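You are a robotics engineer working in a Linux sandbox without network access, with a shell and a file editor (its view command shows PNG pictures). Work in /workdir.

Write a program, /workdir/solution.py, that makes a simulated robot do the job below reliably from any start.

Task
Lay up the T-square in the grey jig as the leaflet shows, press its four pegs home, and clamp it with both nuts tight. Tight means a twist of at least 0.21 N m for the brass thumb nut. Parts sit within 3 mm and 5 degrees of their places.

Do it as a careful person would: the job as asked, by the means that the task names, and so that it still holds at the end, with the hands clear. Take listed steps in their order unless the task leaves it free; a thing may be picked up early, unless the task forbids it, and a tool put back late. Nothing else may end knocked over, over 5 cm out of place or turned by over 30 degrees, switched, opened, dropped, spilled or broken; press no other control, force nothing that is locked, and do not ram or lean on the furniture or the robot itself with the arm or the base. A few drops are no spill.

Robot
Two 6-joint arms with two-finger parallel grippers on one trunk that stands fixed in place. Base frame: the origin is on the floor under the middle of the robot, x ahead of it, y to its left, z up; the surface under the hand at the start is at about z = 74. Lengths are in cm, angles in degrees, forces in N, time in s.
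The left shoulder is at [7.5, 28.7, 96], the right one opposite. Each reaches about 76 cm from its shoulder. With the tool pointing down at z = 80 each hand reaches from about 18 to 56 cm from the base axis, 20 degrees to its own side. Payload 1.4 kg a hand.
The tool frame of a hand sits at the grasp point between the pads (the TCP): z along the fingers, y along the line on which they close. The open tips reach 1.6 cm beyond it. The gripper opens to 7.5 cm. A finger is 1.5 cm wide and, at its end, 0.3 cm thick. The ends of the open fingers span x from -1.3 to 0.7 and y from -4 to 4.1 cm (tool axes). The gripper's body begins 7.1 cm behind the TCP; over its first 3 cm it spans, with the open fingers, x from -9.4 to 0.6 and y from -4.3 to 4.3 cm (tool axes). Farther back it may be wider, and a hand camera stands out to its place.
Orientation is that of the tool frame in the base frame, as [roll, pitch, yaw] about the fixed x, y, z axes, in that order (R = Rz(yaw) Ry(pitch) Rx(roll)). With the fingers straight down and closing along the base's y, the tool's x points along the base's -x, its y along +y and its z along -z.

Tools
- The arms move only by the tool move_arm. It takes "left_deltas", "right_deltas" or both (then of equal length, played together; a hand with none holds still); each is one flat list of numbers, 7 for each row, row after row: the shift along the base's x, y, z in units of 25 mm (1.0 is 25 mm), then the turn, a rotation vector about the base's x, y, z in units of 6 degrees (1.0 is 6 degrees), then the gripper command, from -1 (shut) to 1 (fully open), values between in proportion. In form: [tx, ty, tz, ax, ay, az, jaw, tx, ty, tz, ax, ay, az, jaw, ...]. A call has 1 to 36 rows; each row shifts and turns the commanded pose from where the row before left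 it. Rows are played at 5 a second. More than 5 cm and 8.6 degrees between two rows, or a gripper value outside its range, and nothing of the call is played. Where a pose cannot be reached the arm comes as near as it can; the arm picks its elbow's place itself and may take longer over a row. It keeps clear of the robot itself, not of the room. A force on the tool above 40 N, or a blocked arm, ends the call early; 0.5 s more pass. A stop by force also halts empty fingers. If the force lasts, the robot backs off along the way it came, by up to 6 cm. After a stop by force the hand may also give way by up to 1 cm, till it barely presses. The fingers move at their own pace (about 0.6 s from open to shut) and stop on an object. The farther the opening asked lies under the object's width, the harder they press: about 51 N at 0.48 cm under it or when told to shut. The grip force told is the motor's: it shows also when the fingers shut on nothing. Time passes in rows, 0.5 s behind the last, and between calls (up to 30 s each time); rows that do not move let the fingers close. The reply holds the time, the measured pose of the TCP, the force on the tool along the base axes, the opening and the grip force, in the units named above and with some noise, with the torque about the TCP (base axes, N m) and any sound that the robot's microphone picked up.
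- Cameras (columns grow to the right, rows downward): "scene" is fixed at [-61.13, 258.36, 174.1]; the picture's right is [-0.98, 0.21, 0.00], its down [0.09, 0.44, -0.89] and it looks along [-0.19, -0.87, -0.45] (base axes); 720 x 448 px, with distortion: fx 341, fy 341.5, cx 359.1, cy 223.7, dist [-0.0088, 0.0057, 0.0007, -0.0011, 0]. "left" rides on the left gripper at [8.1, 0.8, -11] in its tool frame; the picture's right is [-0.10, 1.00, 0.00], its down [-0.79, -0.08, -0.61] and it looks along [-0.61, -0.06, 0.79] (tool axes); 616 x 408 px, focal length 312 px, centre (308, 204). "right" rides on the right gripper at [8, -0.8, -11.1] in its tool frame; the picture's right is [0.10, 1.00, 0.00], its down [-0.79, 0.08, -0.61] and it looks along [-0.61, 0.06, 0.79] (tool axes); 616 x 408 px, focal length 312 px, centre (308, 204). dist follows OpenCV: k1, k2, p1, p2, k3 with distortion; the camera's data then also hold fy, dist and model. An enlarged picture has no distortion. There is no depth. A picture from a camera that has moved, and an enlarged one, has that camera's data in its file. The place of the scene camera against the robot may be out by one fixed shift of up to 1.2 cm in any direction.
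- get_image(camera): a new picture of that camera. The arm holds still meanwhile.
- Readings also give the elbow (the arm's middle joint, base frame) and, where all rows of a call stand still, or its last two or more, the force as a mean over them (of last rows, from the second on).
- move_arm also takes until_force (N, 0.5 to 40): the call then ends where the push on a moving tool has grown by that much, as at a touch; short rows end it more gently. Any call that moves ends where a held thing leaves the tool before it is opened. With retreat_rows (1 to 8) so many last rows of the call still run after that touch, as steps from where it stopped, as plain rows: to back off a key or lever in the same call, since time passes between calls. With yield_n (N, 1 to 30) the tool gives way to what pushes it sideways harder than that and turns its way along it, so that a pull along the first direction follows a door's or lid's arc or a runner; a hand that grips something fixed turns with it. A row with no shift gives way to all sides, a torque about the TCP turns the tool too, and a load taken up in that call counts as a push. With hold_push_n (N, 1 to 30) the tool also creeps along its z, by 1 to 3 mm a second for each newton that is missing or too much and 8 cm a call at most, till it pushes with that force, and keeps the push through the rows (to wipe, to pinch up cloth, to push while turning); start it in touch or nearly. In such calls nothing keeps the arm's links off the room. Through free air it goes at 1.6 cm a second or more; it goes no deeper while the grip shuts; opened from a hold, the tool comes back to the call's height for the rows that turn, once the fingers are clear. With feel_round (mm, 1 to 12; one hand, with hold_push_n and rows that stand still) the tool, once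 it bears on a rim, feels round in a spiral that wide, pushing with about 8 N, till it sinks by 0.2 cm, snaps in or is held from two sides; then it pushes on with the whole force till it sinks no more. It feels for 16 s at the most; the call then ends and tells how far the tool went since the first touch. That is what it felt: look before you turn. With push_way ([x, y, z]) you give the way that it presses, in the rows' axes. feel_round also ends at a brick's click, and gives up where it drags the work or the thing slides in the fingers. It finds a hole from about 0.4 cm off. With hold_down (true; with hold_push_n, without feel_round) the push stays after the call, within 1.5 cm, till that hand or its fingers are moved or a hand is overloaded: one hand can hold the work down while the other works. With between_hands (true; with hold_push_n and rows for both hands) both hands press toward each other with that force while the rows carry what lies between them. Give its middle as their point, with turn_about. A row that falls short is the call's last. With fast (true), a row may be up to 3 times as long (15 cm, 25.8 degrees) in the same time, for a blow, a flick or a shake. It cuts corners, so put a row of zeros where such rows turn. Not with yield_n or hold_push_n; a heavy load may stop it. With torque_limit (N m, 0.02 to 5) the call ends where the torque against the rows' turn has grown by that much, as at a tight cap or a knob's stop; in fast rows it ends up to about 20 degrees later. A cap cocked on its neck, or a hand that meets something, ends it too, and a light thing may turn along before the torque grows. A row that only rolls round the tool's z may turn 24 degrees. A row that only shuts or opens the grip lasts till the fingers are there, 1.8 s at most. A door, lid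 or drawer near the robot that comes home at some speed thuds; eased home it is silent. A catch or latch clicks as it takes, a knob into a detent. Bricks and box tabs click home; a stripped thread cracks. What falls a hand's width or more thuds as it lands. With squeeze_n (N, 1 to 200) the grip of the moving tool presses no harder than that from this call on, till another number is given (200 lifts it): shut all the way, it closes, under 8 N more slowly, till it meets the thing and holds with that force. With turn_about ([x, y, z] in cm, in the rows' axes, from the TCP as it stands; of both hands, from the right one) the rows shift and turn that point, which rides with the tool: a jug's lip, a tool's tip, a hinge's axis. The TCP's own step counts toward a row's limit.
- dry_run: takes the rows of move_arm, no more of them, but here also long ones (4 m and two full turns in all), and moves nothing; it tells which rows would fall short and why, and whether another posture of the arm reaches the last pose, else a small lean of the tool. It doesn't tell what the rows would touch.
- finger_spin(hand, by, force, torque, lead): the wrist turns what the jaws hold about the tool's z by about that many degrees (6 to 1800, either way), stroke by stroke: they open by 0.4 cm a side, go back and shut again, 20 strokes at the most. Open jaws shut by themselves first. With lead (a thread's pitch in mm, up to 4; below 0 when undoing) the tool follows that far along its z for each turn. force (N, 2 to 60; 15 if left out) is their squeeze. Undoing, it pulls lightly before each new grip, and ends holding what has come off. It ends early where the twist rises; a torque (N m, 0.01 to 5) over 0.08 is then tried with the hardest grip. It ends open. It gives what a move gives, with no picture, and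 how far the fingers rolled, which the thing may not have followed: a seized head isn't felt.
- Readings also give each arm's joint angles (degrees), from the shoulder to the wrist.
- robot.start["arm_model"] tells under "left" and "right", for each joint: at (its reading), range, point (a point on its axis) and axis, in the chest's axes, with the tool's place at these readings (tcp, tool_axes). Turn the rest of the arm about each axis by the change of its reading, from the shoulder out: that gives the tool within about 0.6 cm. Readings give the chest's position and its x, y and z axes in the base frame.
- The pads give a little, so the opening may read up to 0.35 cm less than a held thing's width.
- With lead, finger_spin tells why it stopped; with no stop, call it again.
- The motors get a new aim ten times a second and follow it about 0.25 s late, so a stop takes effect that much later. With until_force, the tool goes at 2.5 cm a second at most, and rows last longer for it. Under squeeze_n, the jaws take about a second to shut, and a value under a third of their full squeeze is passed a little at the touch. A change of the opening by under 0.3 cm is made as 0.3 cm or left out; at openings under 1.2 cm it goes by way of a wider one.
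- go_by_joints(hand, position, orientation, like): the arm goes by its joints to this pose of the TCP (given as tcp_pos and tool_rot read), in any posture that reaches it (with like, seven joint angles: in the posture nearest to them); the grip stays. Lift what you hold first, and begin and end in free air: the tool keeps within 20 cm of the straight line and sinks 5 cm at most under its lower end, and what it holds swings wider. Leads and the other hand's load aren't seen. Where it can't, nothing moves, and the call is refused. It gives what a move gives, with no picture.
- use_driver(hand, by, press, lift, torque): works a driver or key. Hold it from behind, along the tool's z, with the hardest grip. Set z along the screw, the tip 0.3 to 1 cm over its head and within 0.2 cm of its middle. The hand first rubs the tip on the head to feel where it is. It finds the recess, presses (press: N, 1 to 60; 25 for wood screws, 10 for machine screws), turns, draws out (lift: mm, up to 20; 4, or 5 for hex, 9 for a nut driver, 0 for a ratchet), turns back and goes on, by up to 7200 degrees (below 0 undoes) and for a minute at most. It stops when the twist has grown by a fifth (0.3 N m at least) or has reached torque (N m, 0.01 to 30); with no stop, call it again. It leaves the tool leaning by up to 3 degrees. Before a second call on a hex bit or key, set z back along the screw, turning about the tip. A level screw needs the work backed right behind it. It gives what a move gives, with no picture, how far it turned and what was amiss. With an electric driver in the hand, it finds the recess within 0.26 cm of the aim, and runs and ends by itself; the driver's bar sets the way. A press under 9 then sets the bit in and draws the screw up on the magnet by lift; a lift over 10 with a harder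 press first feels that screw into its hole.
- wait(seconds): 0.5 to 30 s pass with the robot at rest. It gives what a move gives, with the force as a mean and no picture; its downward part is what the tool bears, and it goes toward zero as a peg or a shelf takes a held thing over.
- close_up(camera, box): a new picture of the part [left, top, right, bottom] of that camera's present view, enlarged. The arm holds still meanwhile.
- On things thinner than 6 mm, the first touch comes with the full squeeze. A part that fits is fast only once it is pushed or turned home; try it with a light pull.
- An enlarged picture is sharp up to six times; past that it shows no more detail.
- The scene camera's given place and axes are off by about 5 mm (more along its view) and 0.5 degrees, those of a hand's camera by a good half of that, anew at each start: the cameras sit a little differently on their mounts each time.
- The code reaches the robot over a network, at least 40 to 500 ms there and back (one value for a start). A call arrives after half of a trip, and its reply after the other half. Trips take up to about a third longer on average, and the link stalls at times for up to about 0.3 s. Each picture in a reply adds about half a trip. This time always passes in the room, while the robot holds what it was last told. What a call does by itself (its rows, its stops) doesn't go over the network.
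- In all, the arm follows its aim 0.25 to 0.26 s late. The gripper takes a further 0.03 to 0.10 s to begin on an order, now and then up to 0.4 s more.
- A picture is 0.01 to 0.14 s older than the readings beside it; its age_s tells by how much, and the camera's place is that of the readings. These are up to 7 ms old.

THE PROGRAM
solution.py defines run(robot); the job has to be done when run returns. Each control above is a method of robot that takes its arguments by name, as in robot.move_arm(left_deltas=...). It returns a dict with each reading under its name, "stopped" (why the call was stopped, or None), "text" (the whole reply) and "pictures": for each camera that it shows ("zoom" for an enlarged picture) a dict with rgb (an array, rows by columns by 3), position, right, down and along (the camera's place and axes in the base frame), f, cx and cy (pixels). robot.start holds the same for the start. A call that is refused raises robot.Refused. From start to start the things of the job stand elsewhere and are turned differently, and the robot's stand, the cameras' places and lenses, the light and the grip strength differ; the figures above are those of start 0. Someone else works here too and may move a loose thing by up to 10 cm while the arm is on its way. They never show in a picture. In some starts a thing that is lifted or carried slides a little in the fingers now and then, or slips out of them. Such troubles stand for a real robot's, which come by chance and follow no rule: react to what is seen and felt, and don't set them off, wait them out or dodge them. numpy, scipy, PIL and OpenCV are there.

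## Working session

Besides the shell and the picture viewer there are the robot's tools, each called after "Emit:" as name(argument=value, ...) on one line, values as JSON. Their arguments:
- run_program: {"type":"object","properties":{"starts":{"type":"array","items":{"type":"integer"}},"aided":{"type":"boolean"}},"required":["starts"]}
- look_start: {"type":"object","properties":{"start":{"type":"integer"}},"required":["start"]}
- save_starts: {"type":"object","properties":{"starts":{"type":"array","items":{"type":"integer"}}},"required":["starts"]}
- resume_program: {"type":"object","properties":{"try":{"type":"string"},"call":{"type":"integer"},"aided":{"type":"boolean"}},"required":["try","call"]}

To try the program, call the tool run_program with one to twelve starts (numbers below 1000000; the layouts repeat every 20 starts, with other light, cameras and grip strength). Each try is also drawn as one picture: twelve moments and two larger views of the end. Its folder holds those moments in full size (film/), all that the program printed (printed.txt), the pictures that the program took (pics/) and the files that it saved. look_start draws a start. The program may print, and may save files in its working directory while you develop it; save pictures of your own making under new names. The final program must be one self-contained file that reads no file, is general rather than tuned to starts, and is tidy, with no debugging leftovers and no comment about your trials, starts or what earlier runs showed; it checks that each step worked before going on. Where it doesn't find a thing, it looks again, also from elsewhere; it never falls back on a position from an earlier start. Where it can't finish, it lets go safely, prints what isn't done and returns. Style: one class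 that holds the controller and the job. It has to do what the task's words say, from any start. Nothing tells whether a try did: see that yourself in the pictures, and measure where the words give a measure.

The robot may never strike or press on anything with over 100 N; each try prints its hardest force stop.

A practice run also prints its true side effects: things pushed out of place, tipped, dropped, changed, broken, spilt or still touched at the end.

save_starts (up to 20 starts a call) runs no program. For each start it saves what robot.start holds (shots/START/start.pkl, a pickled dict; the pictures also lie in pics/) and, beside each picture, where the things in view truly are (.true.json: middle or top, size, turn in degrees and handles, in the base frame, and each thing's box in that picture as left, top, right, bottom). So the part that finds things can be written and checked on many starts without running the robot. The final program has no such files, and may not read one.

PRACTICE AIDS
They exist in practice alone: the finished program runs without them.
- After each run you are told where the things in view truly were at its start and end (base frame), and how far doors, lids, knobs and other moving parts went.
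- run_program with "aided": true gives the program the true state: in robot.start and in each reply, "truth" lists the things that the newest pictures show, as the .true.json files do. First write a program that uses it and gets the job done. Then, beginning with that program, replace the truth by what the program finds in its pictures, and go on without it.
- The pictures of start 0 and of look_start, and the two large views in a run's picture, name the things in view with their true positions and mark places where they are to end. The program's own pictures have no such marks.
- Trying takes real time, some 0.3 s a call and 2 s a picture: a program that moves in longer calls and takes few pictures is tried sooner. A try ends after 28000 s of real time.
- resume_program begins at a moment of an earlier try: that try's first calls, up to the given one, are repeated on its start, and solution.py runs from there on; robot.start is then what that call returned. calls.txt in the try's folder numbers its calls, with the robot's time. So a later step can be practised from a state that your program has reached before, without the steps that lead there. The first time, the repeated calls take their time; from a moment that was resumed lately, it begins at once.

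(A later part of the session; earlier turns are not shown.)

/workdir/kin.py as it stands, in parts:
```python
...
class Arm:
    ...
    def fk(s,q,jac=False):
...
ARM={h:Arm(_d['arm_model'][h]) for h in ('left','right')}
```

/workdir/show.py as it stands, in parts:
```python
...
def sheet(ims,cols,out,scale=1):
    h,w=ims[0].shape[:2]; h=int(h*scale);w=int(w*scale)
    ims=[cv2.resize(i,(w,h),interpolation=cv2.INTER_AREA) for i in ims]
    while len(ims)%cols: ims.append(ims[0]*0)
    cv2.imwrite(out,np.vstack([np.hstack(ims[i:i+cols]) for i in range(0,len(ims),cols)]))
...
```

```bash
cd /workdir; cat vis.py; cat meas.py; cat meas3.py; cat show.py
```

```text
import numpy as np, cv2
from scipy.spatial import ConvexHull
from scipy.spatial.transform import Rotation as Rot

def frame(p=(0,0,0),R=None):
    T=np.eye(4); T[:3,3]=p
    if R is not None: T[:3,:3]=R
    return T
def inv(T): return frame(-T[:3,:3].T@T[:3,3],T[:3,:3].T)
def apply(T,P): return np.asarray(P,float)@T[:3,:3].T+T[:3,3]
def twist(v): return frame(v[:3],Rot.from_rotvec(v[3:]).as_matrix())
def untwist(T): return np.r_[T[:3,3],Rot.from_matrix(T[:3,:3]).as_rotvec()]

class Shape:
    def __init__(s):
        s.solids=[]; s.rows=[]; s.rods=[]; s.tags=[]
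    def line(s,a,b,n1,n2,step,tag,n=None):
        a=np.array(a,float);b=np.array(b,float);L=np.linalg.norm(b-a)
        n=n or int(round(L/step))
        for t in (np.arange(n)+.5)/max(n,1): s.rows.append(np.r_[a+t*(b-a),(b-a)/L,n1,n2]); s.tags.append(tag)
    def prism(s,rings,step=.3,tag='',foot=True):
        rings=np.array(rings,float); m=rings.shape[1]; c=rings.reshape(-1,3).mean(0)
        def normal(a,b,d):
            n=np.cross(b-a,d-a); n/=np.linalg.norm(n); return n if n@(a-c)>0 else -n
        side=[[normal(r[i],r[(i+1)%m],q[i]) for i in range(m)] for r,q in zip(rings,rings[1:])]
        lo=normal(*rings[0][:3]); hi=normal(*rings[-1][:3])
        faces=[[lo]*m]+side+[[hi]*m]
        pl=[np.r_[lo,-lo@rings[0][0]],np.r_[hi,-hi@rings[-1][0]]]+[np.r_[n,-n@r[i]] for ns,r in zip(side,rings) for i,n in enumerate(ns)]
        s.solids.append(np.array(pl))
        if step:
            for k,r in enumerate(rings):
                for i in range(m):
                    if k or foot: s.line(r[i],r[(i+1)%m],faces[k][i],faces[k+1][i],step,tag)
                    if k+1<len(rings): s.line(r[i],rings[k+1][i],side[k][i-1],side[k][i],step,tag)
    def box(s,x,y,z,bevel=0,rise=None,**k):
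        x=sorted(x);y=sorted(y)
        def ring(h,b): return [(x[0]+b,y[0]+b,h),(x[1]-b,y[0]+b,h),(x[1]-b,y[1]-b,h),(x[0]+b,y[1]-b,h)]
        s.prism([ring(z[0],0),ring(z[1]-(rise or bevel),0),ring(z[1],bevel)] if bevel else [ring(z[0],0),ring(z[1],0)],**k)
    def circle(s,c,r,n=20,tag=''):
        for a in np.arange(n)*2*np.pi/n:
            s.rows.append(np.r_[c[0]+r*np.cos(a),c[1]+r*np.sin(a),c[2],-np.sin(a),np.cos(a),0,0,0,1,0,0,1]); s.tags.append(tag)
    def rod(s,c,r,z,seen,tag=''):
        a=np.arange(12)*np.pi/6
        s.prism([np.c_[c[0]+r*np.cos(a),c[1]+r*np.sin(a),np.full(12,h)] for h in z],step=0)
        for h in seen: s.rods.append((c[0],c[1],h,r))
    def done(s):
        s.rows=np.array(s.rows).reshape(-1,12); s.rods=np.array(s.rods).reshape(-1,4); s.tags=np.array(s.tags+['rod']*(2*len(s.rods))); return s
    def edges(s,eye):
        P,T=s.rows[:,:3],s.rows[:,3:6]
        d=eye-P; d/=np.linalg.norm(d,axis=1)[:,None]
        a,b=(d*s.rows[:,6:9]).sum(1),(d*s.rows[:,9:12]).sum(1)
        ok=np.maximum(a,b)>.08
        if len(s.rods):
            c=s.rods[:,:3]; d=(eye-c)*[1,1,0]; d/=np.linalg.norm(d,axis=1)[:,None]
            o=np.cross(d,[0,0,1.])*s.rods[:,3:]
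            P=np.vstack([P,c+o,c-o]); T=np.vstack([T,np.tile([0,0,1.],(2*len(c),1))]); ok=np.r_[ok,np.ones(2*len(c),bool)]
        return P,T,ok
    def hides(s,eye,P,grow=-.01):
        out=np.zeros(len(P),bool)
        for pl in s.solids:
            a=pl[:,:3]@eye+pl[:,3]-grow; b=P@pl[:,:3].T+pl[:,3]-grow
            t=a/np.where(np.abs(a-b)<1e-9,1e-9,a-b)
            lo=np.where((a>0)&(b<=0),t,0).max(1); hi=np.where((a<=0)&(b>0),t,1).min(1)
            out|=(lo<hi)&~((a>0)&(b>0)).any(1)
        return out

class View:
    def __init__(s,pic):
        s.rgb=pic['rgb']; s.f,s.c=pic['f'],np.array([pic['cx'],pic['cy']])
        R=Rot.from_matrix(np.array([pic['right'],pic['down'],pic['along']]).T).as_matrix()
        s.T=frame(pic['position'],R)
        g=np.log(s.rgb.astype(np.float32)+25)
        s.img=np.dstack([g.mean(2),1.5*(g[...,0]-g[...,2]),1.5*(g[...,0]+g[...,2]-2*g[...,1])*.6]).astype(np.float32)
        s.img[...,1:]=cv2.GaussianBlur(s.img[...,1:],(0,0),.8)
    def px(s,P): return s.c+s.f*P[...,:2]/np.maximum(P[...,2:],.5)
    def project(s,P,T):
        uv=s.px(P); t=s.px(P+.01*T)-uv; L=np.linalg.norm(t,axis=1)[:,None]+1e-9; t=t/L
        return uv,t,np.c_[-t[:,1],t[:,0]]
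    def inside(s,uv,m=3):
        h,w=s.rgb.shape[:2]; return (uv[:,0]>m)&(uv[:,0]<w-1-m)&(uv[:,1]>m)&(uv[:,1]<h-1-m)
    def profile(s,uv,t,n,reach,along=(-1.5,0,1.5)):
        o=np.arange(-reach-2,reach+2.01,.5); acc=0
        for a in along:
            q=(uv[:,None]+a*t[:,None]+o[None,:,None]*n[:,None]).astype(np.float32)
            acc=acc+cv2.remap(s.img,q[...,0],q[...,1],cv2.INTER_LINEAR,borderMode=cv2.BORDER_REPLICATE)
        acc=acc/len(along)
        g=(acc[:,5:-3]+acc[:,6:-2]+.5*acc[:,7:-1]-acc[:,3:-5]-acc[:,2:-6]-.5*acc[:,1:-7])/2.5
        return o[4:-4],np.linalg.norm(g,axis=2)
    def match(s,uv,t,n,sig):
        o,g=s.profile(uv,t,n,int(np.ceil(2.5*sig+1)))
        pk=np.zeros_like(g,bool); pk[:,1:-1]=(g[:,1:-1]>=g[:,:-2])&(g[:,1:-1]>g[:,2:])
        st=g**2/(g**2+.1**2)
        sc=pk*st*np.sqrt(g)*np.exp(-.5*(o/sig)**2)
        k=np.clip(sc.argmax(1),1,len(o)-2); i=np.arange(len(k))
        a,b,c=g[i,k-1],g[i,k],g[i,k+1]
        d=o[k]+.5*np.clip(.5*(a-c)/np.minimum(a-2*b+c,-1e-9),-.5,.5)
        return d,st[i,k]*pk[i,k]*np.exp(-.5*(d/sig)**2)

def visible(shape,C,others=()):
    eye=inv(C)[:3,3]; P,T,ok=shape.edges(eye)
    Pc=apply(C,P); ok&=Pc[:,2]>2
    ok[ok]=~shape.hides(eye,P[ok])
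    for o,Co,grow in others:
        if ok.any(): Ci=inv(Co); ok[ok]=~o.hides(Ci[:3,3],apply(Ci,Pc[ok]),grow)
    return P,T,ok
def shift_search(view,shape,C,reach,others=()):
    P,T,ok=visible(shape,C,others); uv,t,n=view.project(apply(C,P[ok]),T[ok]@C[:3,:3].T)
    im=cv2.GaussianBlur(view.img,(0,0),1.2); gx=cv2.Sobel(im,cv2.CV_32F,1,0)/4; gy=cv2.Sobel(im,cv2.CV_32F,0,1)/4
    b=np.round(np.arctan2(n[:,1],n[:,0])%np.pi/(np.pi/12)).astype(int)%12
    S=np.zeros((2*reach+1,)*2,np.float32); ins=view.inside(uv)
    for k in range(12):
        a=k*np.pi/12; g=((gx*np.cos(a)+gy*np.sin(a))**2).sum(2); h=((gy*np.cos(a)-gx*np.sin(a))**2).sum(2)
        e=cv2.GaussianBlur((np.maximum(g-2*h,0)/(g+.08**2)).astype(np.float32),(0,0),1.5); e=np.pad(e,reach)
        for u,v in np.round(uv[(b==k)&ins]).astype(int): S+=e[v:v+2*reach+1,u:u+2*reach+1]
    v,u=np.unravel_index(S.argmax(),S.shape)
    m=uv[ins].mean(0); a=np.r_[m-view.c,view.f]; b=a+[u-reach,v-reach,0]
    rv=np.cross(a,b)/np.linalg.norm(a)/np.linalg.norm(b)
    return twist(np.r_[0,0,0,rv])@C,S.max()/ins.sum()
def fit(views,shape,C,sigmas,prior=(1,1,1,.1,.1,.1),others=()):
    C0=C.copy(); W=np.diag(1/np.array(prior,float)**2)
    P,T,ok=visible(shape,C,others); P,T=P[ok],T[ok]; piv=P.mean(0)
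    for sig in sigmas:
        H=W.copy(); g=-W@untwist(frame(-piv)@inv(C0)@C@frame(piv)); sc=[]
        for v in views:
            Pc=apply(C,P); uv,t,n=v.project(Pc,T@C[:3,:3].T); k=v.inside(uv)
            if not k.any(): continue
            d,w=v.match(uv[k],t[k],n[k],sig); Pk=Pc[k]; nk=n[k]
            a=(v.f/Pk[:,2:]*np.c_[nk,-(nk*Pk[:,:2]).sum(1)/Pk[:,2]])@C[:3,:3]
            J=np.c_[a,np.cross(P[k]-piv,a)]
            H+=J.T@(J*w[:,None])/4; g+=J.T@(w*d)/4; sc.append(w)
        C=C@frame(piv)@twist(np.linalg.solve(H,g))@frame(-piv)
    return C,np.concatenate(sc).mean()
def draw(view,items,scale=1,flip=True,others=()):
    im=cv2.resize((255*(view.rgb[:,:,::-1]/255.)**.7).astype('uint8'),None,fx=scale,fy=scale,interpolation=cv2.INTER_CUBIC)
    for shape,C in items:
        P,T,ok=visible(shape,C,[(o,c,-.01) for o,c in items if o is not shape]+list(others))
        for u,v in view.px(apply(C,P[ok])):
            if abs(u)+abs(v)<3000: cv2.circle(im,(int(((u+.5)*scale-.5)*16),int(((v+.5)*scale-.5)*16)),12,(0,255,0),-1,cv2.LINE_AA,4)
    return cv2.rotate(im,cv2.ROTATE_180) if flip else im
from vis import *; import pickle; from show import sheet
G=dict(tp=1.5,yh=12.1,hb=.9,wb=1.5,xe=7.65,te=.8,ys=1.95,ts=.8,xs=6.1,hf=2.7,bv=.15,rs=.2,xc=.8,hs=2.3,yc=1.95,sx=10.,sh=7.1,sr=.4,st=.3,ty=-12.5,tw=1.5,tx=1.95,tt=.8,th=1.9,tf=2.4,tbx=1.9)
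def jig(g,counts=None):
    g=type('g',(),g); s=Shape(); z=g.tp
    if counts is not None:
        old=s.line; it=iter(list(counts)) if len(counts) else None
        def line(a,b,n1,n2,step,tag):
            n=next(it) if it else int(round(np.linalg.norm(np.subtract(b,a))/step))
            if not it: counts.append(n)
            if n: old(a,b,n1,n2,step,tag,n)
        s.line=line
    s.box((-11.4,11.4),(-16,16),(0,z),step=1.5,tag='plate')
    s.box((-g.xe,g.xe),(g.yh-g.wb,g.yh+g.wb),(z,z+g.hb),step=.5)
    k=dict(bevel=g.bv,rise=g.rs,step=.2)
    for a in (1,-1):
        s.box((a*g.xe,a*(g.xe+g.te)),(g.yh-g.ys-g.ts,g.yh+g.ys+g.ts),(z,z+g.hf),**k)
        for b in (1,-1): s.box((a*g.xs,a*g.xe),(g.yh+b*g.ys,g.yh+b*(g.ys+g.ts)),(z,z+g.hf),**k)
        s.rod((a*g.sx,g.yh),g.sr,(z,g.sh-.2),np.arange(2,4.6,.2))
        s.circle((a*g.sx,g.yh,g.sh),g.st,12)
        s.box((a*g.tx,a*(g.tx+g.tt)),(g.ty-g.tw,g.ty+g.tw),(z,z+g.tf),**k)
    s.box((-g.xc,g.xc),(g.yh+g.yc,g.yh+g.yc+g.ts),(z,z+g.hs),**k)
    s.box((-g.tbx,g.tbx),(g.ty-g.tw,g.ty+g.tw),(z,z+g.th),step=.3)
    return s.done()
if __name__=='__main__':
    L=pickle.load(open('runs/007_start7/log.pkl','rb'))
    J=jig(G); W=frame((54.3,-6.5,74.9)); sets=[]; ims=[]
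    for tag in 'abcnor':
        vs=[View(l[3]) for l in L if l[0]==tag]
        C=inv(vs[0].T)@W
        C,sc=shift_search(vs[0],J,C,40)
        C,s2=fit(vs[:1],J,C,[6,6,5,4,3,3,2,2,1.5,1.5])
        print(tag,sc,s2,np.round(untwist(inv(vs[0].T)@W@inv(C))*[1,1,1,57.3,57.3,57.3],2))
        sets.append([vs,C]); ims.append(draw(vs[0],[(J,C)]))
    pickle.dump(sets,open('sets.pkl','wb'))
    sheet(ims,3,'v/a.png')
from vis import *; import pickle; from show import sheet
from lib0 import rpy
def refine(g,keys,sets,poses,sigs,prior=None,poses0=None,damp=10):
    """sets: (views, maker(g), pose key)"""
    pk=list(poses); n=len(keys)
    for sig in sigs:
        rows=[];ds=[];ws=[]
        for vs,make,key in sets:
            Cj=poses[key]; j=pk.index(key); J=make(g); Js=[make({**g,k:g[k]+1e-5}) for k in keys]
            P,T,ok=visible(J,Cj); eye=inv(Cj)[:3,3]; dP=np.stack([(a.edges(eye)[0]-P)/1e-5 for a in Js],2)
            for v in vs:
                Pc=apply(Cj,P); uv,t,nn=v.project(Pc,T@Cj[:3,:3].T); k=v.inside(uv)&ok
                if not k.any(): continue
                d,w=v.match(uv[k],t[k],nn[k],sig); Pk=Pc[k];nk=nn[k]
                a=(v.f/Pk[:,2:]*np.c_[nk,-(nk*Pk[:,:2]).sum(1)/Pk[:,2]])@Cj[:3,:3]
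                r=np.zeros((k.sum(),n+6*len(pk))); r[:,:n]=np.einsum('ni,nik->nk',a,dP[k]); r[:,n+6*j:n+6*j+6]=np.c_[a,np.cross(P[k],a)]
                rows.append(r);ds.append(d);ws.append(w)
        r=np.vstack(rows);d=np.concatenate(ds);w=np.concatenate(ws)
        H=r.T@(r*w[:,None])+damp*np.eye(r.shape[1]); b=r.T@(w*d)
        if prior is not None:
            for j,k in enumerate(pk):
                sl=slice(n+6*j,n+6*j+6); W=np.diag(1/np.array(prior)**2); H[sl,sl]+=W; b[sl]-=W@untwist(inv(poses0[k])@poses[k])
        x=np.linalg.solve(H,b)
        for k,dx in zip(keys,x): g[k]+=dx
        for j,k in enumerate(pk): poses[k]=poses[k]@twist(x[n+6*j:][:6])
    print({k:round(float(v),3) for k,v in g.items()},w.mean())
F=dict(xf=.65,kf=0.,xb=-.6,kb=.85,t0=.17,t1=.5,t2=2.4,zk=.1,y0=0.,yb=0.)
def fingers(g,w):
    g=type('g',(),g); s=Shape(); up=np.array([1.,0,0])
    for a in (1,-1):
        y=a*(w/2+g.y0); xf=lambda z:g.xf+g.kf*(1.6-z)
        L=lambda p,q,n:s.line(p,q,up,up,1,'',n)
        A=np.array((xf(1.6),y,1.6));B=np.array((g.xb,y,1.6))
        L(A+.15*(B-A),B+.1*(A-B),8)
        L((g.xb-.2*g.kb,y,1.4),(g.xb-3.0*g.kb,y+a*g.yb,-1.4),20)
        p0=np.array((xf(1.6),y+a*g.t0,1.6));p1=np.array((xf(g.zk),y+a*g.t1,g.zk));p2=np.array((xf(-4),y+a*g.t2,-4))
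        L(p0+.1*(p1-p0),p1+.1*(p0-p1),12); L(p1+.05*(p2-p1),p2,25)
        L(A+[0,a*.03,0],A+[0,a*.13,0],2)
    return s.done()
def tool(r,h): return frame(r[h+'_tcp_pos'],rpy(r[h+'_tool_rot']))
if __name__=='__main__':
    L=pickle.load(open('runs/008_start7/log.pkl','rb'))
    sets=[];poses={}
    for i in range(0,16,2):
        h=L[i][1]; vs=[View(L[i][3]),View(L[i+1][3])]; w=L[i][5][h+'_grip_width']
        poses[h]=inv(vs[0].T)@tool(L[i][5],h); print(h,w,np.round(inv(poses[h])[:3,3],2))
        sets.append((vs,lambda g,w=w:fingers(g,w),h))
    p0=dict(poses); g=dict(F)
    for h in poses:
        s=[s for s in sets if s[2]==h][0]
        poses[h],sc=shift_search(s[0][0],s[1](g),poses[h],25); print(sc)
    kw=dict(prior=[.3,.3,.3,.006,.006,.006],poses0=p0)
    refine(g,list(g),[(s[0][:1],)+s[1:] for s in sets],poses,[8,6,6,4,4,3,3,2,2],**kw)
    refine(g,list(g),sets,poses,[4,3,3,2,2,1.5,1.5,1,1],**kw)
    for h in poses: print(h,np.round(untwist(inv(p0[h])@poses[h])*[1,1,1,57.3,57.3,57.3],2))
    pickle.dump((g,poses),open('fing.pkl','wb'))
    sheet([draw(sets[a][0][b],[(sets[a][1](g),poses[sets[a][2]])]) for a,b in ((0,0),(1,1),(5,1))],3,'v/a.png')
    out=[]
    for st in range(20):
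        d=pickle.load(open(f'shots/{st}/start.pkl','rb'))
        for h in poses:
            v=View(d['pictures'][h]); C0=inv(v.T)@tool(d,h); S=fingers(g,7.5)
            C,sc=shift_search(v,S,C0,20); C,sc=fit([v],S,C,[5,4,3,2,2,1.5,1],prior=(.3,.3,.3,.01,.01,.01))
            out.append(np.r_[untwist(inv(C0)@C)*[1,1,1,57.3,57.3,57.3],sc,inv(C0)[:3,3]])
    out=np.array(out).reshape(20,2,-1); np.set_printoptions(precision=2,suppress=True,linewidth=150)
    print(out.mean(0)); print(out.std(0)); print(out[:,:,6].T)
import cv2,numpy as np,pickle,sys,glob,os
def sheet(ims,cols,out,scale=1):
    h,w=ims[0].shape[:2]; h=int(h*scale);w=int(w*scale)
    ims=[cv2.resize(i,(w,h),interpolation=cv2.INTER_AREA) for i in ims]
    while len(ims)%cols: ims.append(ims[0]*0)
    cv2.imwrite(out,np.vstack([np.hstack(ims[i:i+cols]) for i in range(0,len(ims),cols)]))
if __name__=='__main__':
    d=glob.glob(f'runs/{int(sys.argv[1]):03d}_*')[0]
    fs=sorted(glob.glob(d+'/pics/*.png'),key=lambda f:int(os.path.basename(f).split('_')[0]))[3:]
    fs=eval('fs['+sys.argv[2]+']')
    ims=[]
    for f in fs:
        im=cv2.imread(f)
        if im.shape[1]==616: im=cv2.rotate(im,cv2.ROTATE_180)
        cv2.putText(im,os.path.basename(f)[:-4],(5,25),0,.8,(0,255,0),2); ims.append(im)
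    sheet(ims,int(sys.argv[3]),'v/a.png',float(sys.argv[4]))
```

View /workdir/start0/pics/000_left.png

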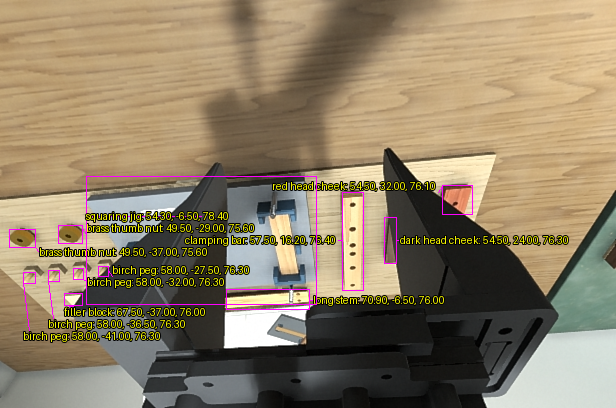

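```bash
cd /workdir; cat meas2.py; python3 -c "
import pickle
L=pickle.load(open('runs/007_start7/log.pkl','rb'))
for i,l in enumerate(L): print(i,l[0],l[1],l[2],round(l[3]['f']),end=' | ')
L=pickle.load(open('runs/004_start7/log.pkl','rb'))
print()
for i,l in enumerate(L): print(i,l[0],l[1],l[2],l[5][l[1]+'_tcp_pos'] if l[1]!='scene' else '',end=' | ')
print(pickle.load(open('jigfit.pkl','rb'))[0])
"; ls shots/7 shots/7/pics; cat shots/7/pics/*scene*.true.json | head -c 3000
```

```text
from meas import *
from scipy.optimize import least_squares
L=pickle.load(open('runs/007_start7/log.pkl','rb'))
O=[]
def A(i,off,sc,*items):
    for e,u,v in items: O.append((i,e,np.array([615-(u-off[0])/sc,407-(v-off[1])/sc])))
sh='tp+hf-rs'
A(1,(0,0),1,('-xe-te,yh+ys+ts,tp',113,383),('-xe-te,yh-ys-ts,tp',457,383),('-xe-te,yh+ys+ts,'+sh,99,319),('-xe-te,yh-ys-ts,'+sh,467,319))
A(2,(616,0),1,('-xc,yh+yc+ts,tp',838,389),('-xc,yh+yc,tp',888,389),('-xc,yh+yc+ts,tp+hs-rs',827,295),('-xc,yh+yc,tp+hs-rs',879,294),('xs,yh+ys+ts,tp',864,80),('xs,yh+ys,tp',906,80),('xs,yh-ys,tp',1113,79),('xs,yh-ys-ts,tp',1155,79))
A(3,(1232,0),1,('sx,yh,7.1',1606,68),('xs,yh+ys+ts,'+sh,1433,358),('xs,yh+ys,'+sh,1484,358),('xs,yh-ys,'+sh,1731,356),('xs,yh-ys-ts,'+sh,1782,356),('xe,yh+wb,tp+hb',1518,374),('xe,yh-wb,tp+hb',1699,373),('11.35,15.95,tp',1364,272))
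A(5,(0,408),1,('-sx,yh,7.1',497,473),('-sx,yh,tp',462,765),('-xs,yh-ys,'+sh,222,542),('-xe,yh-ys,'+sh,310,543),('-xe,yh-wb,tp+hb',307,636),('-xs,yh+ys+ts,'+sh,227,772),('-xe-te,yh+ys+ts,'+sh,408,790))
A(6,(616,408),1,('xc,yh+yc+ts,tp',850,789),('-xc,yh+yc+ts,tp',962,801),('xc,yh+yc+ts,tp+hs-rs',821,678),('-xc,yh+yc+ts,tp+hs-rs',938,687))
A(7,(1232,408),1,('sx,yh,7.1',1402,452),('xe+te,yh+ys+ts,'+sh,1410,726),('xs,yh+ys+ts,'+sh,1535,737),('xe,yh-wb,tp+hb',1651,617))
A(30,(0,1101),.9,('-tx-tt,ty+tw,tp',136,1425),('-tx-tt,ty-tw,tp',303,1441),('-tx-tt,ty+tw,tp+tf-rs',128,1351),('-tx-tt,ty-tw,tp+tf-rs',309,1368),('tbx,ty+tw,tp+th',168,1170),('tbx,ty-tw,tp+th',324,1182))
A(32,(554,1101),.9,('-tx-tt,ty-tw,tp',683,1372),('-tx,ty-tw,tp',729,1370),('-tx-tt,ty-tw,tp+tf-rs',680,1267),('-tx,ty-tw,tp+tf-rs',729,1267),('-tbx,ty-tw,tp+th',731,1294),('tbx,ty-tw,tp+th',946,1288),('tx,ty-tw,tp',943,1360),('tx+tt,ty-tw,tp',986,1359),('tx,ty-tw,tp+tf-rs',949,1258),('tx+tt,ty-tw,tp+tf-rs',996,1256),('-tbx,ty+tw,tp+th',733,1191),('tbx,ty+tw,tp+th',918,1186))
A(34,(1108,1101),.9,('-xe-te,yh-ys-ts,tp',1358,1429),('-xs,yh-ys-ts,tp',1495,1413),('-xe-te,yh-ys-ts,'+sh,1352,1299),('-xs,yh-ys-ts,'+sh,1495,1283),('-sx,yh,tp',1280,1350),('-11.35,15.95,tp',1223,1251))
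A(35,(0,1468),.9,('-xc,yh+yc,tp+hs-rs',215,1541),('xc,yh+yc,tp+hs-rs',305,1537))
A(36,(554,1468),.9,('xs,yh-ys-ts,tp',851,1785),('xe+te,yh-ys-ts,tp',965,1773),('xs,yh-ys-ts,'+sh,867,1651),('xe+te,yh-ys-ts,'+sh,991,1641),('xe,yh+wb,tp+hb',765,1630))
A(0,(0,0),1,('-11.35,15.95,tp',244,379),('11.35,-15.95,tp',543,170))
A(4,(616,0),1,('11.35,15.95,tp',675,380),('11.35,15.95,0',681,397),('-11.35,-15.95,tp',1035,177),('11.35,-15.95,tp',868,175))
A(29,(0,408),1,('11.35,-15.95,tp',358,558))
A(31,(616,408),1,('-11.35,-15.95,tp',690,781),('11.35,-15.95,tp',1137,762),('sx,yh,7.1',985,548))
tags='abnor'; W=frame((54.3,-6.5,74.9)); V={i:View(L[i][3]) for i,_,_ in O}
C0={L[i][0]:inv(V[i].T)@W for i in V}
keys=[k for k in G if k not in('sh','rs')]
def un(x): 
    g=dict(G); g.update(zip(keys,x)); return g,{t:twist(x[len(keys)+6*j:][:6])@C0[t] for j,t in enumerate(tags)}
def res(x):
    g,C=un(x); r=[]
    for i,e,uv in O: r+=list(V[i].px(apply(C[L[i][0]],eval(e,{},g)))-uv)
    return np.r_[r,(x[:len(keys)]-[G[k] for k in keys])/.5,x[len(keys):]/np.tile([1,1,1,.1,.1,.1],5)]
s=least_squares(res,np.r_[[G[k] for k in keys],np.zeros(30)],loss='soft_l1')
g,C=un(s.x); print({k:round(v,3) for k,v in g.items()}); print(np.round(np.abs(s.fun[:2*len(O)]).reshape(-1,2).max(1)))
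for t in tags: print(t,np.round(untwist(C0[t]@inv(C[t]))*[1,1,1,57.3,57.3,57.3],2))
# edge refinement
sets=[([View(l[3]) for l in L if l[0]==t],C[t]) for t in tags]
keys=[k for k in G if k!='sh']
for sig in (4,3,3,2,2,1.5,1.5,1):
    cnt=[]; J=jig(g,cnt); Js=[jig({**g,k:g[k]+1e-3},cnt) for k in keys]; rows=[];ds=[];ws=[]
    for j,(vs,Cj) in enumerate(sets):
        P,T,ok=visible(J,Cj); eye=inv(Cj)[:3,3]; dP=np.stack([(a.edges(eye)[0]-P)/1e-3 for a in Js],2)
        for v in vs:
            Pc=apply(Cj,P); uv,t,n=v.project(Pc,T@Cj[:3,:3].T); k=v.inside(uv)&ok
            d,w=v.match(uv[k],t[k],n[k],sig); Pk=Pc[k];nk=n[k]; w=w*np.where(J.tags[k]=='plate',.1,1)
            a=(v.f/Pk[:,2:]*np.c_[nk,-(nk*Pk[:,:2]).sum(1)/Pk[:,2]])@Cj[:3,:3]
            r=np.zeros((k.sum(),len(keys)+30)); r[:,:len(keys)]=np.einsum('ni,nik->nk',a,dP[k]); r[:,len(keys)+6*j:len(keys)+6*j+6]=np.c_[a,np.cross(P[k],a)]
            rows.append(r);ds.append(d);ws.append(w)
    r=np.vstack(rows);d=np.concatenate(ds);w=np.concatenate(ws)
    x=np.linalg.solve(r.T@(r*w[:,None])+10*np.eye(r.shape[1]),r.T@(w*d))
    for k,dx in zip(keys,x): g[k]+=dx
    sets=[(vs,Cj@twist(x[len(keys)+6*j:][:6])) for j,(vs,Cj) in enumerate(sets)]
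print({k:round(float(v),3) for k,v in g.items()},w.mean())
pickle.dump((g,{t:s[1] for t,s in zip(tags,sets)}),open('jigfit.pkl','wb'))
J=jig(g)
sheet([draw(sets[a][0][b],[(J,sets[a][1])]) for a,b in ((0,0),(1,1),(1,3),(3,1),(4,1),(3,0))],3,'v/a.png')
0 a left None 312 | 1 a left [240, 67, 368, 152] 1499 | 2 a left [270, 150, 376, 220] 1815 | 3 a left [273, 215, 364, 276] 2089 | 4 b left None 312 | 5 b left [121, 44, 300, 163] 1071 | 6 b left [261, 30, 439, 148] 1080 | 7 b left [390, 58, 554, 167] 1169 | 8 c left None 312 | 9 c left [186, 63, 369, 184] 1051 | 10 d left None 312 | 11 d left [217, 44, 377, 150] 1202 | 12 d left [240, 133, 372, 220] 1458 | 13 d left [256, 195, 367, 269] 1722 | 14 d left [323, 63, 476, 165] 1249 | 15 e left None 312 | 16 e left [210, 143, 371, 250] 1191 | 17 e left [317, 133, 481, 242] 1169 | 18 e left [277, 213, 416, 305] 1384 | 19 f left None 312 | 20 f left [223, 82, 384, 188] 1195 | 21 f left [351, 88, 500, 187] 1287 | 22 l right None 312 | 23 l right [213, 58, 405, 185] 1002 | 24 l right [255, 158, 408, 259] 1258 | 25 l right [229, 227, 355, 310] 1527 | 26 m right None 312 | 27 m right [223, 0, 581, 237] 538 | 28 m right [205, 54, 396, 181] 1004 | 29 n right None 312 | 30 n right [231, 135, 365, 223] 1436 | 31 o right None 312 | 32 o right [222, 50, 396, 166] 1099 | 33 r right None 312 | 34 r right [293, 81, 460, 192] 1148 | 35 r right [189, 98, 334, 194] 1327 | 36 r right [86, 109, 225, 201] 1384 | 37 s right None 312 | 38 s right [316, 83, 476, 189] 1202 | 39 s right [197, 47, 383, 170] 1034 | 40 s right [9, 0, 237, 150] 844 | 41  scene None 337 | 42 sc scene [268, 204, 388, 278] 2021 | 43 sc scene [269, 155, 389, 229] 2021 | 44 sc scene [364, 176, 484, 250] 2016 | 45 sc scene [412, 168, 532, 242] 2010 | 46 sc scene [289, 136, 409, 210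] 2020 | 47 sc scene [229, 174, 349, 248] 2021 | 48 sc scene [182, 185, 302, 259] 2020 | 
0 a left None [46.14, 8.02, 91.13] | 1 a left [158, 60, 458, 260] [46.14, 8.02, 91.13] | 2 b left None [51.85, 5.6, 89.03] | 3 b left [158, 60, 458, 260] [51.85, 5.6, 89.03] | 4 c left None [57.05, 5.87, 88.08] | 5 c left [158, 60, 458, 260] [57.05, 5.87, 88.08] | 6 d left None [50.49, 8.11, 84.64] | 7 d left [158, 60, 458, 260] [50.49, 8.11, 84.64] | 8 e left None [49.44, 4.71, 85.84] | 9 e left [158, 60, 458, 260] [49.44, 4.71, 85.84] | 10 f left None [42.21, 5.9, 86.47] | 11 f left [158, 60, 458, 260] [42.21, 5.9, 86.47] | 12 g left None [49.91, 15.92, 89.08] | 13 g left [158, 60, 458, 260] [49.91, 15.92, 89.08] | 14 h left None [48.59, 26.87, 86.32] | 15 h left [158, 60, 458, 260] [48.59, 26.87, 86.32] | 16 i left None [43.44, 24.22, 82.8] | 17 i left [158, 60, 458, 260] [43.44, 24.22, 82.8] | 18 j left None [50.06, 13.22, 84.8] | 19 j left [158, 60, 458, 260] [50.06, 13.22, 84.8] | 20 k left None [62.11, 7.86, 88.57] | 21 k left [158, 60, 458, 260] [62.11, 7.86, 88.57] | 22 l right None [45.37, -33.15, 86.27] | 23 l right [158, 60, 458, 260] [45.37, -33.15, 86.27] | 24 m right None [52.74, -33.3, 83.02] | 25 m right [158, 60, 458, 260] [52.74, -33.3, 83.02] | 26 n right None [59.06, -33.07, 84.01] | 27 n right [158, 60, 458, 260] [59.06, -33.07, 84.01] | 28 o right None [50.25, -17.73, 84.05] | 29 o right [158, 60, 458, 260] [50.25, -17.73, 84.05] | 30 p right None [50.44, -19.73, 84.89] | 31 p right [158, 60, 458, 260] [50.44, -19.73, 84.89] | 32 q right None [61.52, -17.92, 87.15] | 33 q right [158, 60, 458, 260] [61.52, -17.92, 87.15] | 34 r right None [50.55, -3.39, 85.61] | 35 r right [158, 60, 458, 260] [50.55, -3.39, 85.61] | 36 s right None [54.38, -1.94, 86.32] | 37 s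 right [158, 60, 458, 260] [54.38, -1.94, 86.32] | {'tp': np.float64(1.790538474722265), 'yh': np.float64(11.532085809595797), 'hb': np.float64(0.7776980790557403), 'wb': np.float64(1.5017503702250194), 'xe': np.float64(7.661582048021662), 'te': np.float64(0.8046124876381684), 'ys': np.float64(1.9419649791676692), 'ts': np.float64(0.8048940595250924), 'xs': np.float64(6.21859347373789), 'hf': np.float64(2.601878214231543), 'bv': np.float64(0.14824349646527707), 'rs': np.float64(0.2307990093882694), 'xc': np.float64(0.905310452265204), 'hs': np.float64(2.5979711017647227), 'yc': np.float64(1.9442708529393926), 'sx': np.float64(9.830446552030086), 'sh': 7.1, 'sr': np.float64(0.38828678275744166), 'st': np.float64(0.29864129407416073), 'ty': np.float64(-12.048764822697017), 'tw': np.float64(1.5040706366360963), 'tx': np.float64(1.9430281244402936), 'tt': np.float64(0.806969672400333), 'th': np.float64(1.7331830634234737), 'tf': np.float64(2.58932960220868), 'tbx': np.float64(1.9040268574921624)}
shots/7:
pics
start.pkl

shots/7/pics:
000_left.json
000_left.png
000_left.true.json
000_right.json
000_right.png
000_right.true.json
000_scene.json
000_scene.png
000_scene.true.json
{"time_s": 0.0, "things": [{"name": "dark head cheek", "centre": [54.5, 24.0, 76.3], "size": [3.8, 15.2, 1.0], "yaw": -90.0, "tilt": 0, "foot_top_z": [75.8, 76.7], "box": [249, 196, 266, 247]}, {"name": "long stem", "centre": [70.9, -6.5, 76.0], "size": [28.0, 3.8, 0.5], "yaw": -90.0, "tilt": 0, "foot_top_z": [75.8, 76.3], "box": [336, 163, 422, 177]}, {"name": "red head cheek", "centre": [54.5, 32.0, 76.1], "size": [3.8, 15.2, 0.6], "yaw": -90.0, "tilt": 0, "foot_top_z": [75.8, 76.4], "box": [216, 204, 240, 247]}, {"name": "clamping bar", "centre": [57.5, 16.2, 76.4], "size": [3.0, 22.4, 1.2], "yaw": -90.0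, "tilt": 0, "foot_top_z": [75.8, 77.0]}, {"name": "filler block", "centre": [67.5, -29.0, 76.0], "size": [3.8, 5.7, 0.5], "yaw": -90.0, "tilt": 0, "foot_top_z": [75.8, 76.3], "box": [444, 169, 461, 186]}, {"name": "filler block", "centre": [67.5, -37.0, 76.0], "size": [3.8, 5.7, 0.5], "yaw": -90.0, "tilt": 0, "foot_top_z": [75.8, 76.3], "box": [471, 168, 490, 185]}, {"name": "brass thumb nut", "centre": [49.5, -29.0, 75.6], "size": [3.0, 3.0, 1.5], "yaw": -90.0, "tilt": 0, "foot_top_z": [74.9, 76.4], "box": [460, 225, 473, 236]}, {"name": "brass thumb nut", "centre": [49.5, -37.0, 75.6], "size": [3.0, 3.0, 1.5], "yaw": -90.0, "tilt": 0, "foot_top_z": [74.9, 76.4], "box": [490, 223, 503, 235]}, {"name": "birch peg", "centre": [58.0, -27.5, 76.3], "size": [0.8, 0.8, 2.9], "yaw": -90.0, "tilt": 0, "foot_top_z": [74.9, 77.8]}, {"name": "birch peg", "centre": [58.0, -32.0, 76.3], "size": [0.8, 0.8, 2.9], "yaw": -90.0, "tilt": 0, "foot_top_z": [74.9, 77.8]}, {"name": "birch peg", "centre": [58.0, -36.5, 76.3], "size": [0.8, 0.8, 2.9], "yaw": -90.0, "tilt": 0, "foot_top_z": [74.9, 77.8], "box": [485, 198, 490, 204]}, {"name": "birch peg", "centre": [58.0, -41.0, 76.3], "size": [0.8, 0.8, 2.9], "yaw": -90.0, "tilt": 0, "foot_top_z": [74.9, 77.8], "box": [502, 197, 507, 203]}, {"name": "squaring jig", "centre": [54.3, -6.5, 78.4], "size": [32.0, 22.8, 7.1], "yaw": -90.0, "tilt": 0, "foot_top_z": [74.9, 82.0], "box": [314, 178, 446, 260]}, {"name": "square board", "centre": [58.5, -5.0, 74.9], "size": [84.0, 32.0, 1.9], "yaw": -90.0, "tilt": 0, "foot_top_z": [74.0, 75.9], "box": [202, 160, 542, 267]}]}
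```

```bash
cd /workdir; python3 -c "
import pickle,cv2,numpy as np
from show import sheet
L=pickle.load(open('runs/007_start7/log.pkl','rb'))
ims=[]
for i in (10,11,12,15,16,19,22,23,24,25,26,28):
    im=cv2.rotate(L[i][3]['rgb'][:,:,::-1].copy(),cv2.ROTATE_180); cv2.putText(im,str(i),(5,25),0,.8,(0,255,0),2); ims.append(im)
sheet(ims,3,'v/a.png',1)
"
```

```text
(no output)
```

View /workdir/v/a.png

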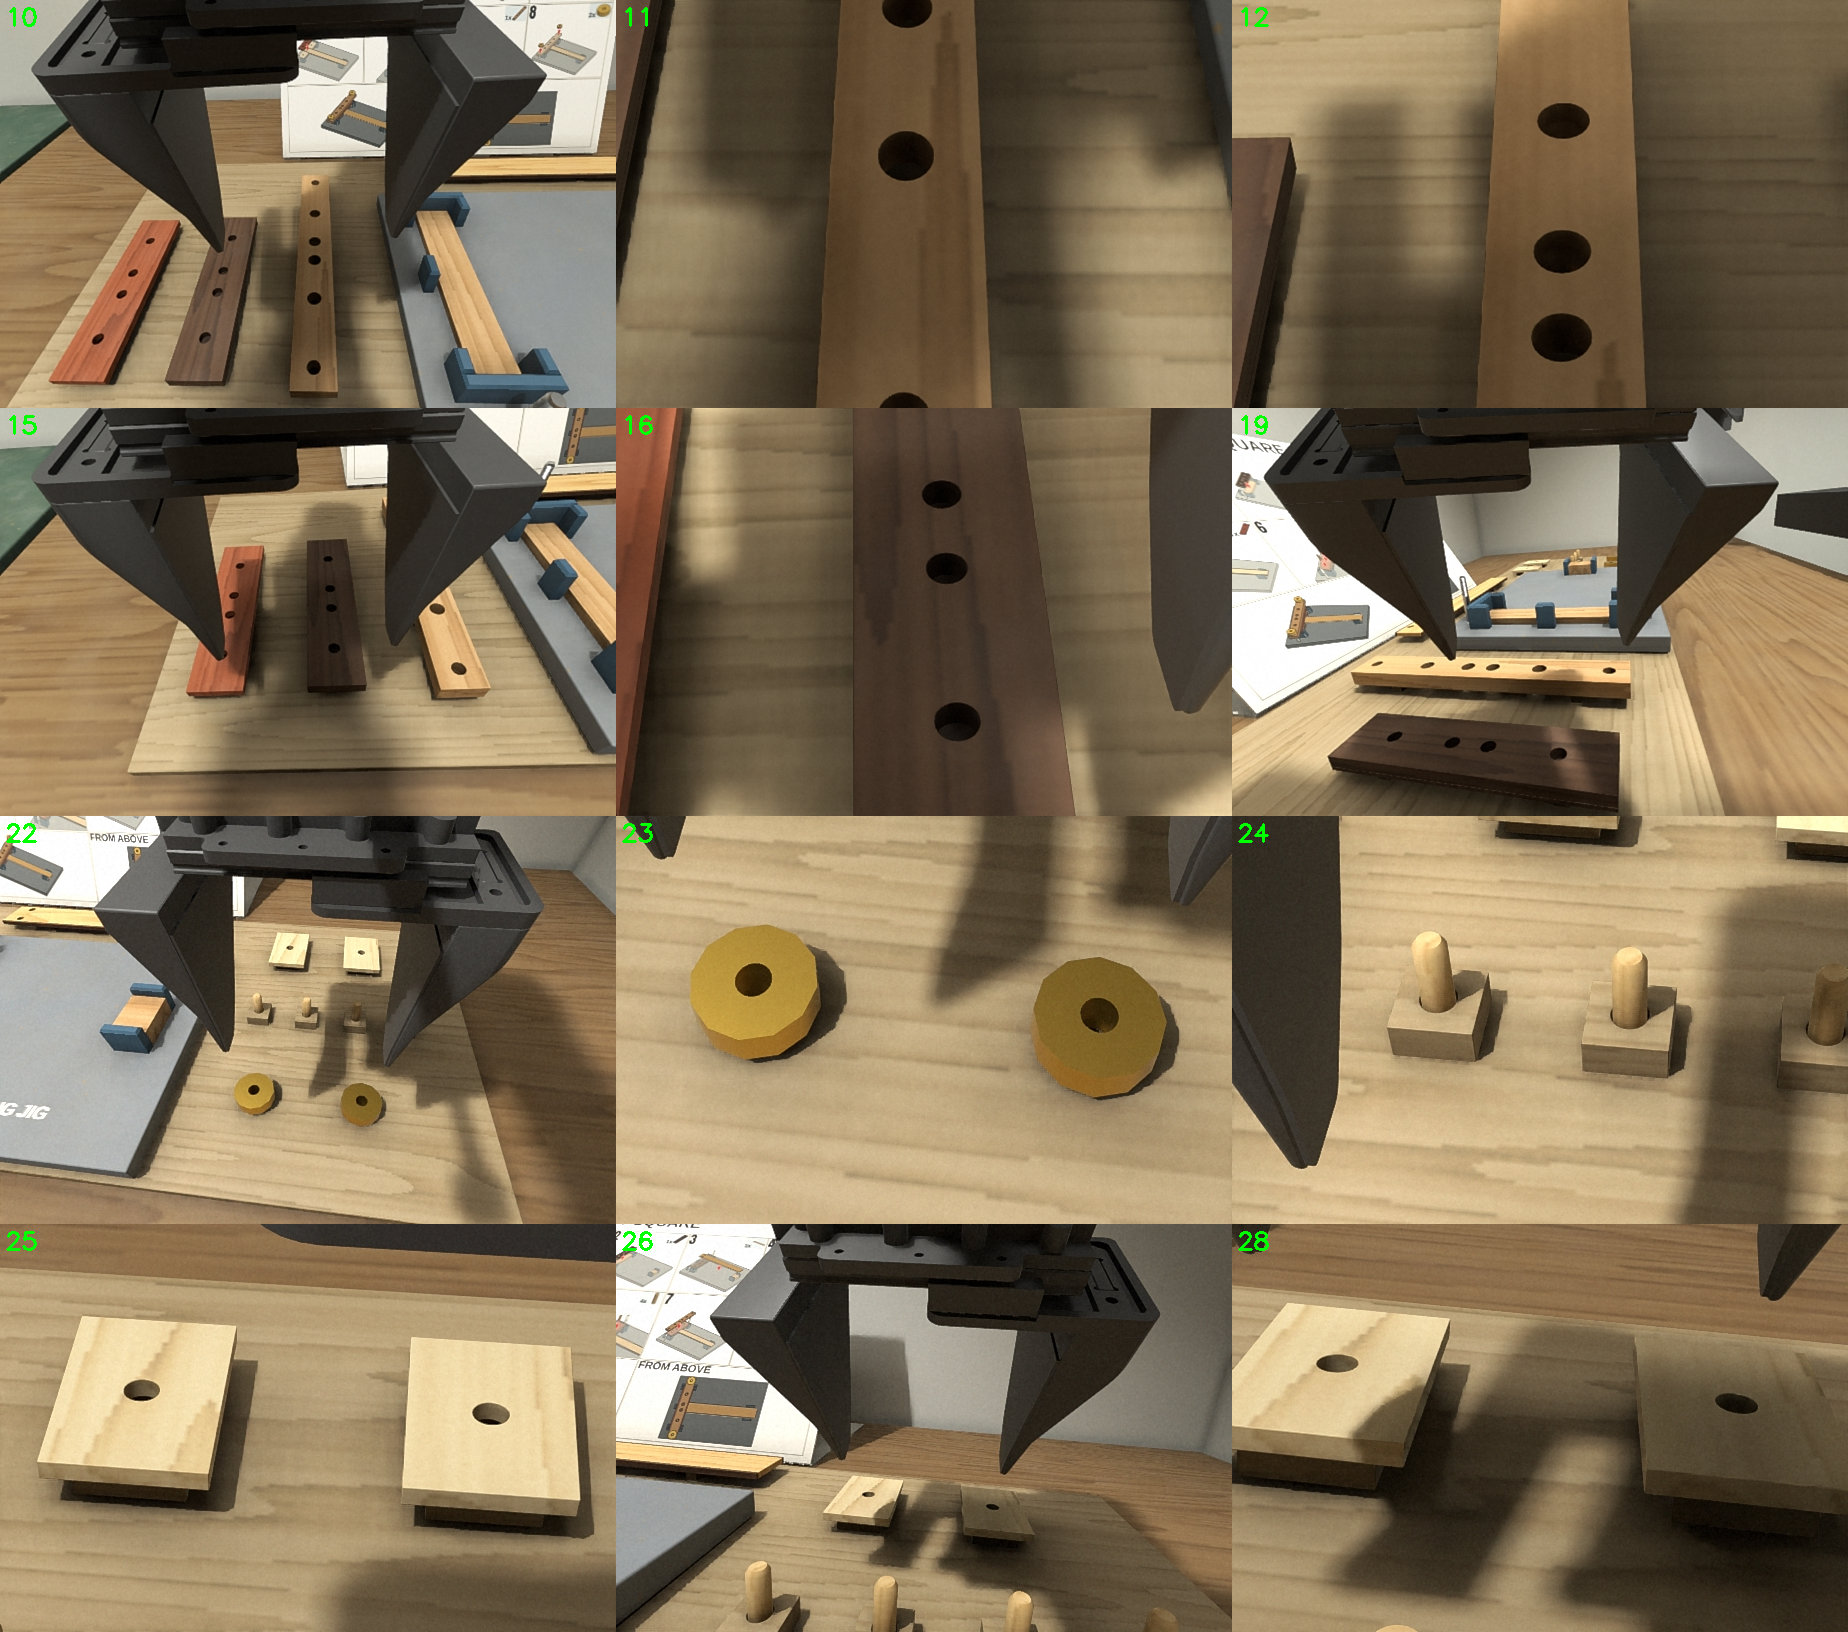

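```bash
cd /workdir; python3 -c "
import pickle,numpy as np
np.set_printoptions(precision=2,suppress=True,linewidth=200)
from kin import *
A=ARM['left']; print(A.lim.T); 
p,R,J,P=A.fk([0,50,60,60,90,0],True); print(p,R[:,2]); print(P); print(J)
d=pickle.load(open('runs/009_start1/fr.pkl','rb'))['left']
qc=np.array([l[0] for l in d]); q=np.array([l[1] for l in d])
for j in range(6):
    print('J',j+1,'dq',np.round(np.diff(q[:,j])[22:63]*100).astype(int))
for j in range(6):
    print('J',j+1,'e ',np.round((qc-q)[:,j][23:64]*100).astype(int))
print(np.diff([l[4] for l in d])[:10])
"
```

```text
[[-148.  -88.    2.  -88.    2. -118.]
 [ 173.  118.  175.   88.  178.  118.]]
[53.14 30.   85.81] [ 0.17 -0.   -0.98]
[[  6.    30.    91.91]
 [  8.    30.    96.  ]
 [ 28.22  30.   112.97]
 [ 53.3   30.   110.24]
 [ 58.47  30.01 103.63]
 [ 55.2   30.    99.48]]
[[  0.   -10.19 -27.16 -24.43  -0.     0.  ]
 [-47.14  -0.    -0.    -0.    16.63  -4.41]
 [  0.   -45.14 -24.92   0.16  -0.     0.  ]
 [  0.    -0.    -0.    -0.     0.98  -0.17]
 [  0.     1.     1.     1.     0.     0.  ]
 [ -1.     0.    -0.    -0.     0.17   0.98]]
J 1 dq [   2   -1    9   -1    8   11    3    2    0    2    4    1   12   15   42    2    1    1   11   11    0    4   23    1   10   28    4    8    3   20 -157   -1   -5   -1   -1   -1  -15   -4  -23
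   -2   -4]
J 2 dq [ 0 -3  1 -4  1 -4  0  0  0  0  1 -1 -1 -3  3 -1 -1  0  0  2  0  0  4  3 -1 -2 -1  3  3  0 -5 -1 -4  0  0  0 -4 -1 -5 -1  0]
J 3 dq [  0   3   0   6  11   0   0  -1   0   2   0  -1  -2   1   0   0  -1   0   0  -2  -1  -1  -9  -6  -2   2   0  -6  -3 -65   4   1  85   0   0   0  34   1   5   0   0]
J 4 dq [  0   0   0  -2 -10   3   0   0   0  -2  -1   0   0   3  -2   1   0   0   0  24   1   0  38   1   1   2   0   3   0  75 -60   1 -93   0   0   0 -48   1  -3   0   0]
J 5 dq [  0   0   1   0   0   1  -1   0   0   4   5   0   0   3   0   6   0   1   0   9   1   2  11  -4   2  59  -1   1   2  19 -62  -6  -1   0   2   0 -58   1  -8   1  -2]
J 6 dq [   1    0    4    0   -1    6    2    1    0    0    2    0    1   13    5    1    0    6    5   18   14    7   29    0   20   29    2    9    1   30 -117   -5  -18    0  -10    0  -19   -2  -21
    3  -11]
J 1 e  [-24 -13 -12  -1   1   0   7  16  26  33  40  49  47  42  10  18  27  36  35  34  44  50  37  46  46  28  34  35  43  33 -10 -19 -23 -33 -42 -51 -46 -52 -39 -47 -53]
J 2 e  [-169 -156 -147 -133 -124 -110 -100  -90  -80  -69  -60  -50  -39  -26  -19   -8    3   12   22   30   41   50   56   63   74   86   97  104  111  121  -74  -84  -90 -100 -110 -120 -126 -134 -140
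 -149 -159]
J 3 e  [ 108   95   84   69   47   37   27   18    8   -4  -14  -23  -32  -43  -53  -63  -72  -82  -92 -100 -109 -119 -120 -124 -132 -144 -154 -158 -165 -110   86   95   20   30   40   50   26   35   40
   51   61]
J 4 e  [-97 -87 -77 -64 -45 -38 -28 -18  -8   4  14  24  34  41  53  62  72  82  92  78  87  97  69  78  86  94 104 111 120  55 -85 -95 -12 -23 -33 -43  -5 -16 -23 -34 -43]
J 5 e  [-83 -73 -64 -54 -44 -35 -25 -14  -4   2   7  17  27  34  44  49  59  68  78  79  87  95  94 108 116  66  77  85  94  85 -53 -57 -66 -76 -88 -99 -51 -61 -63 -74 -82]
J 6 e  [-45 -35 -29 -19  -8  -3   5  15  25  34  42  52  61  58  63  72  82  86  91  83  79  82  63  73  63  45  53  54  63  43 -41 -46 -38 -47 -47 -57 -48 -56 -45 -59 -57]
[1.2 1.2 1.2 1.2 1.2 1.2 1.2 1.2 1.2 1.2]
```

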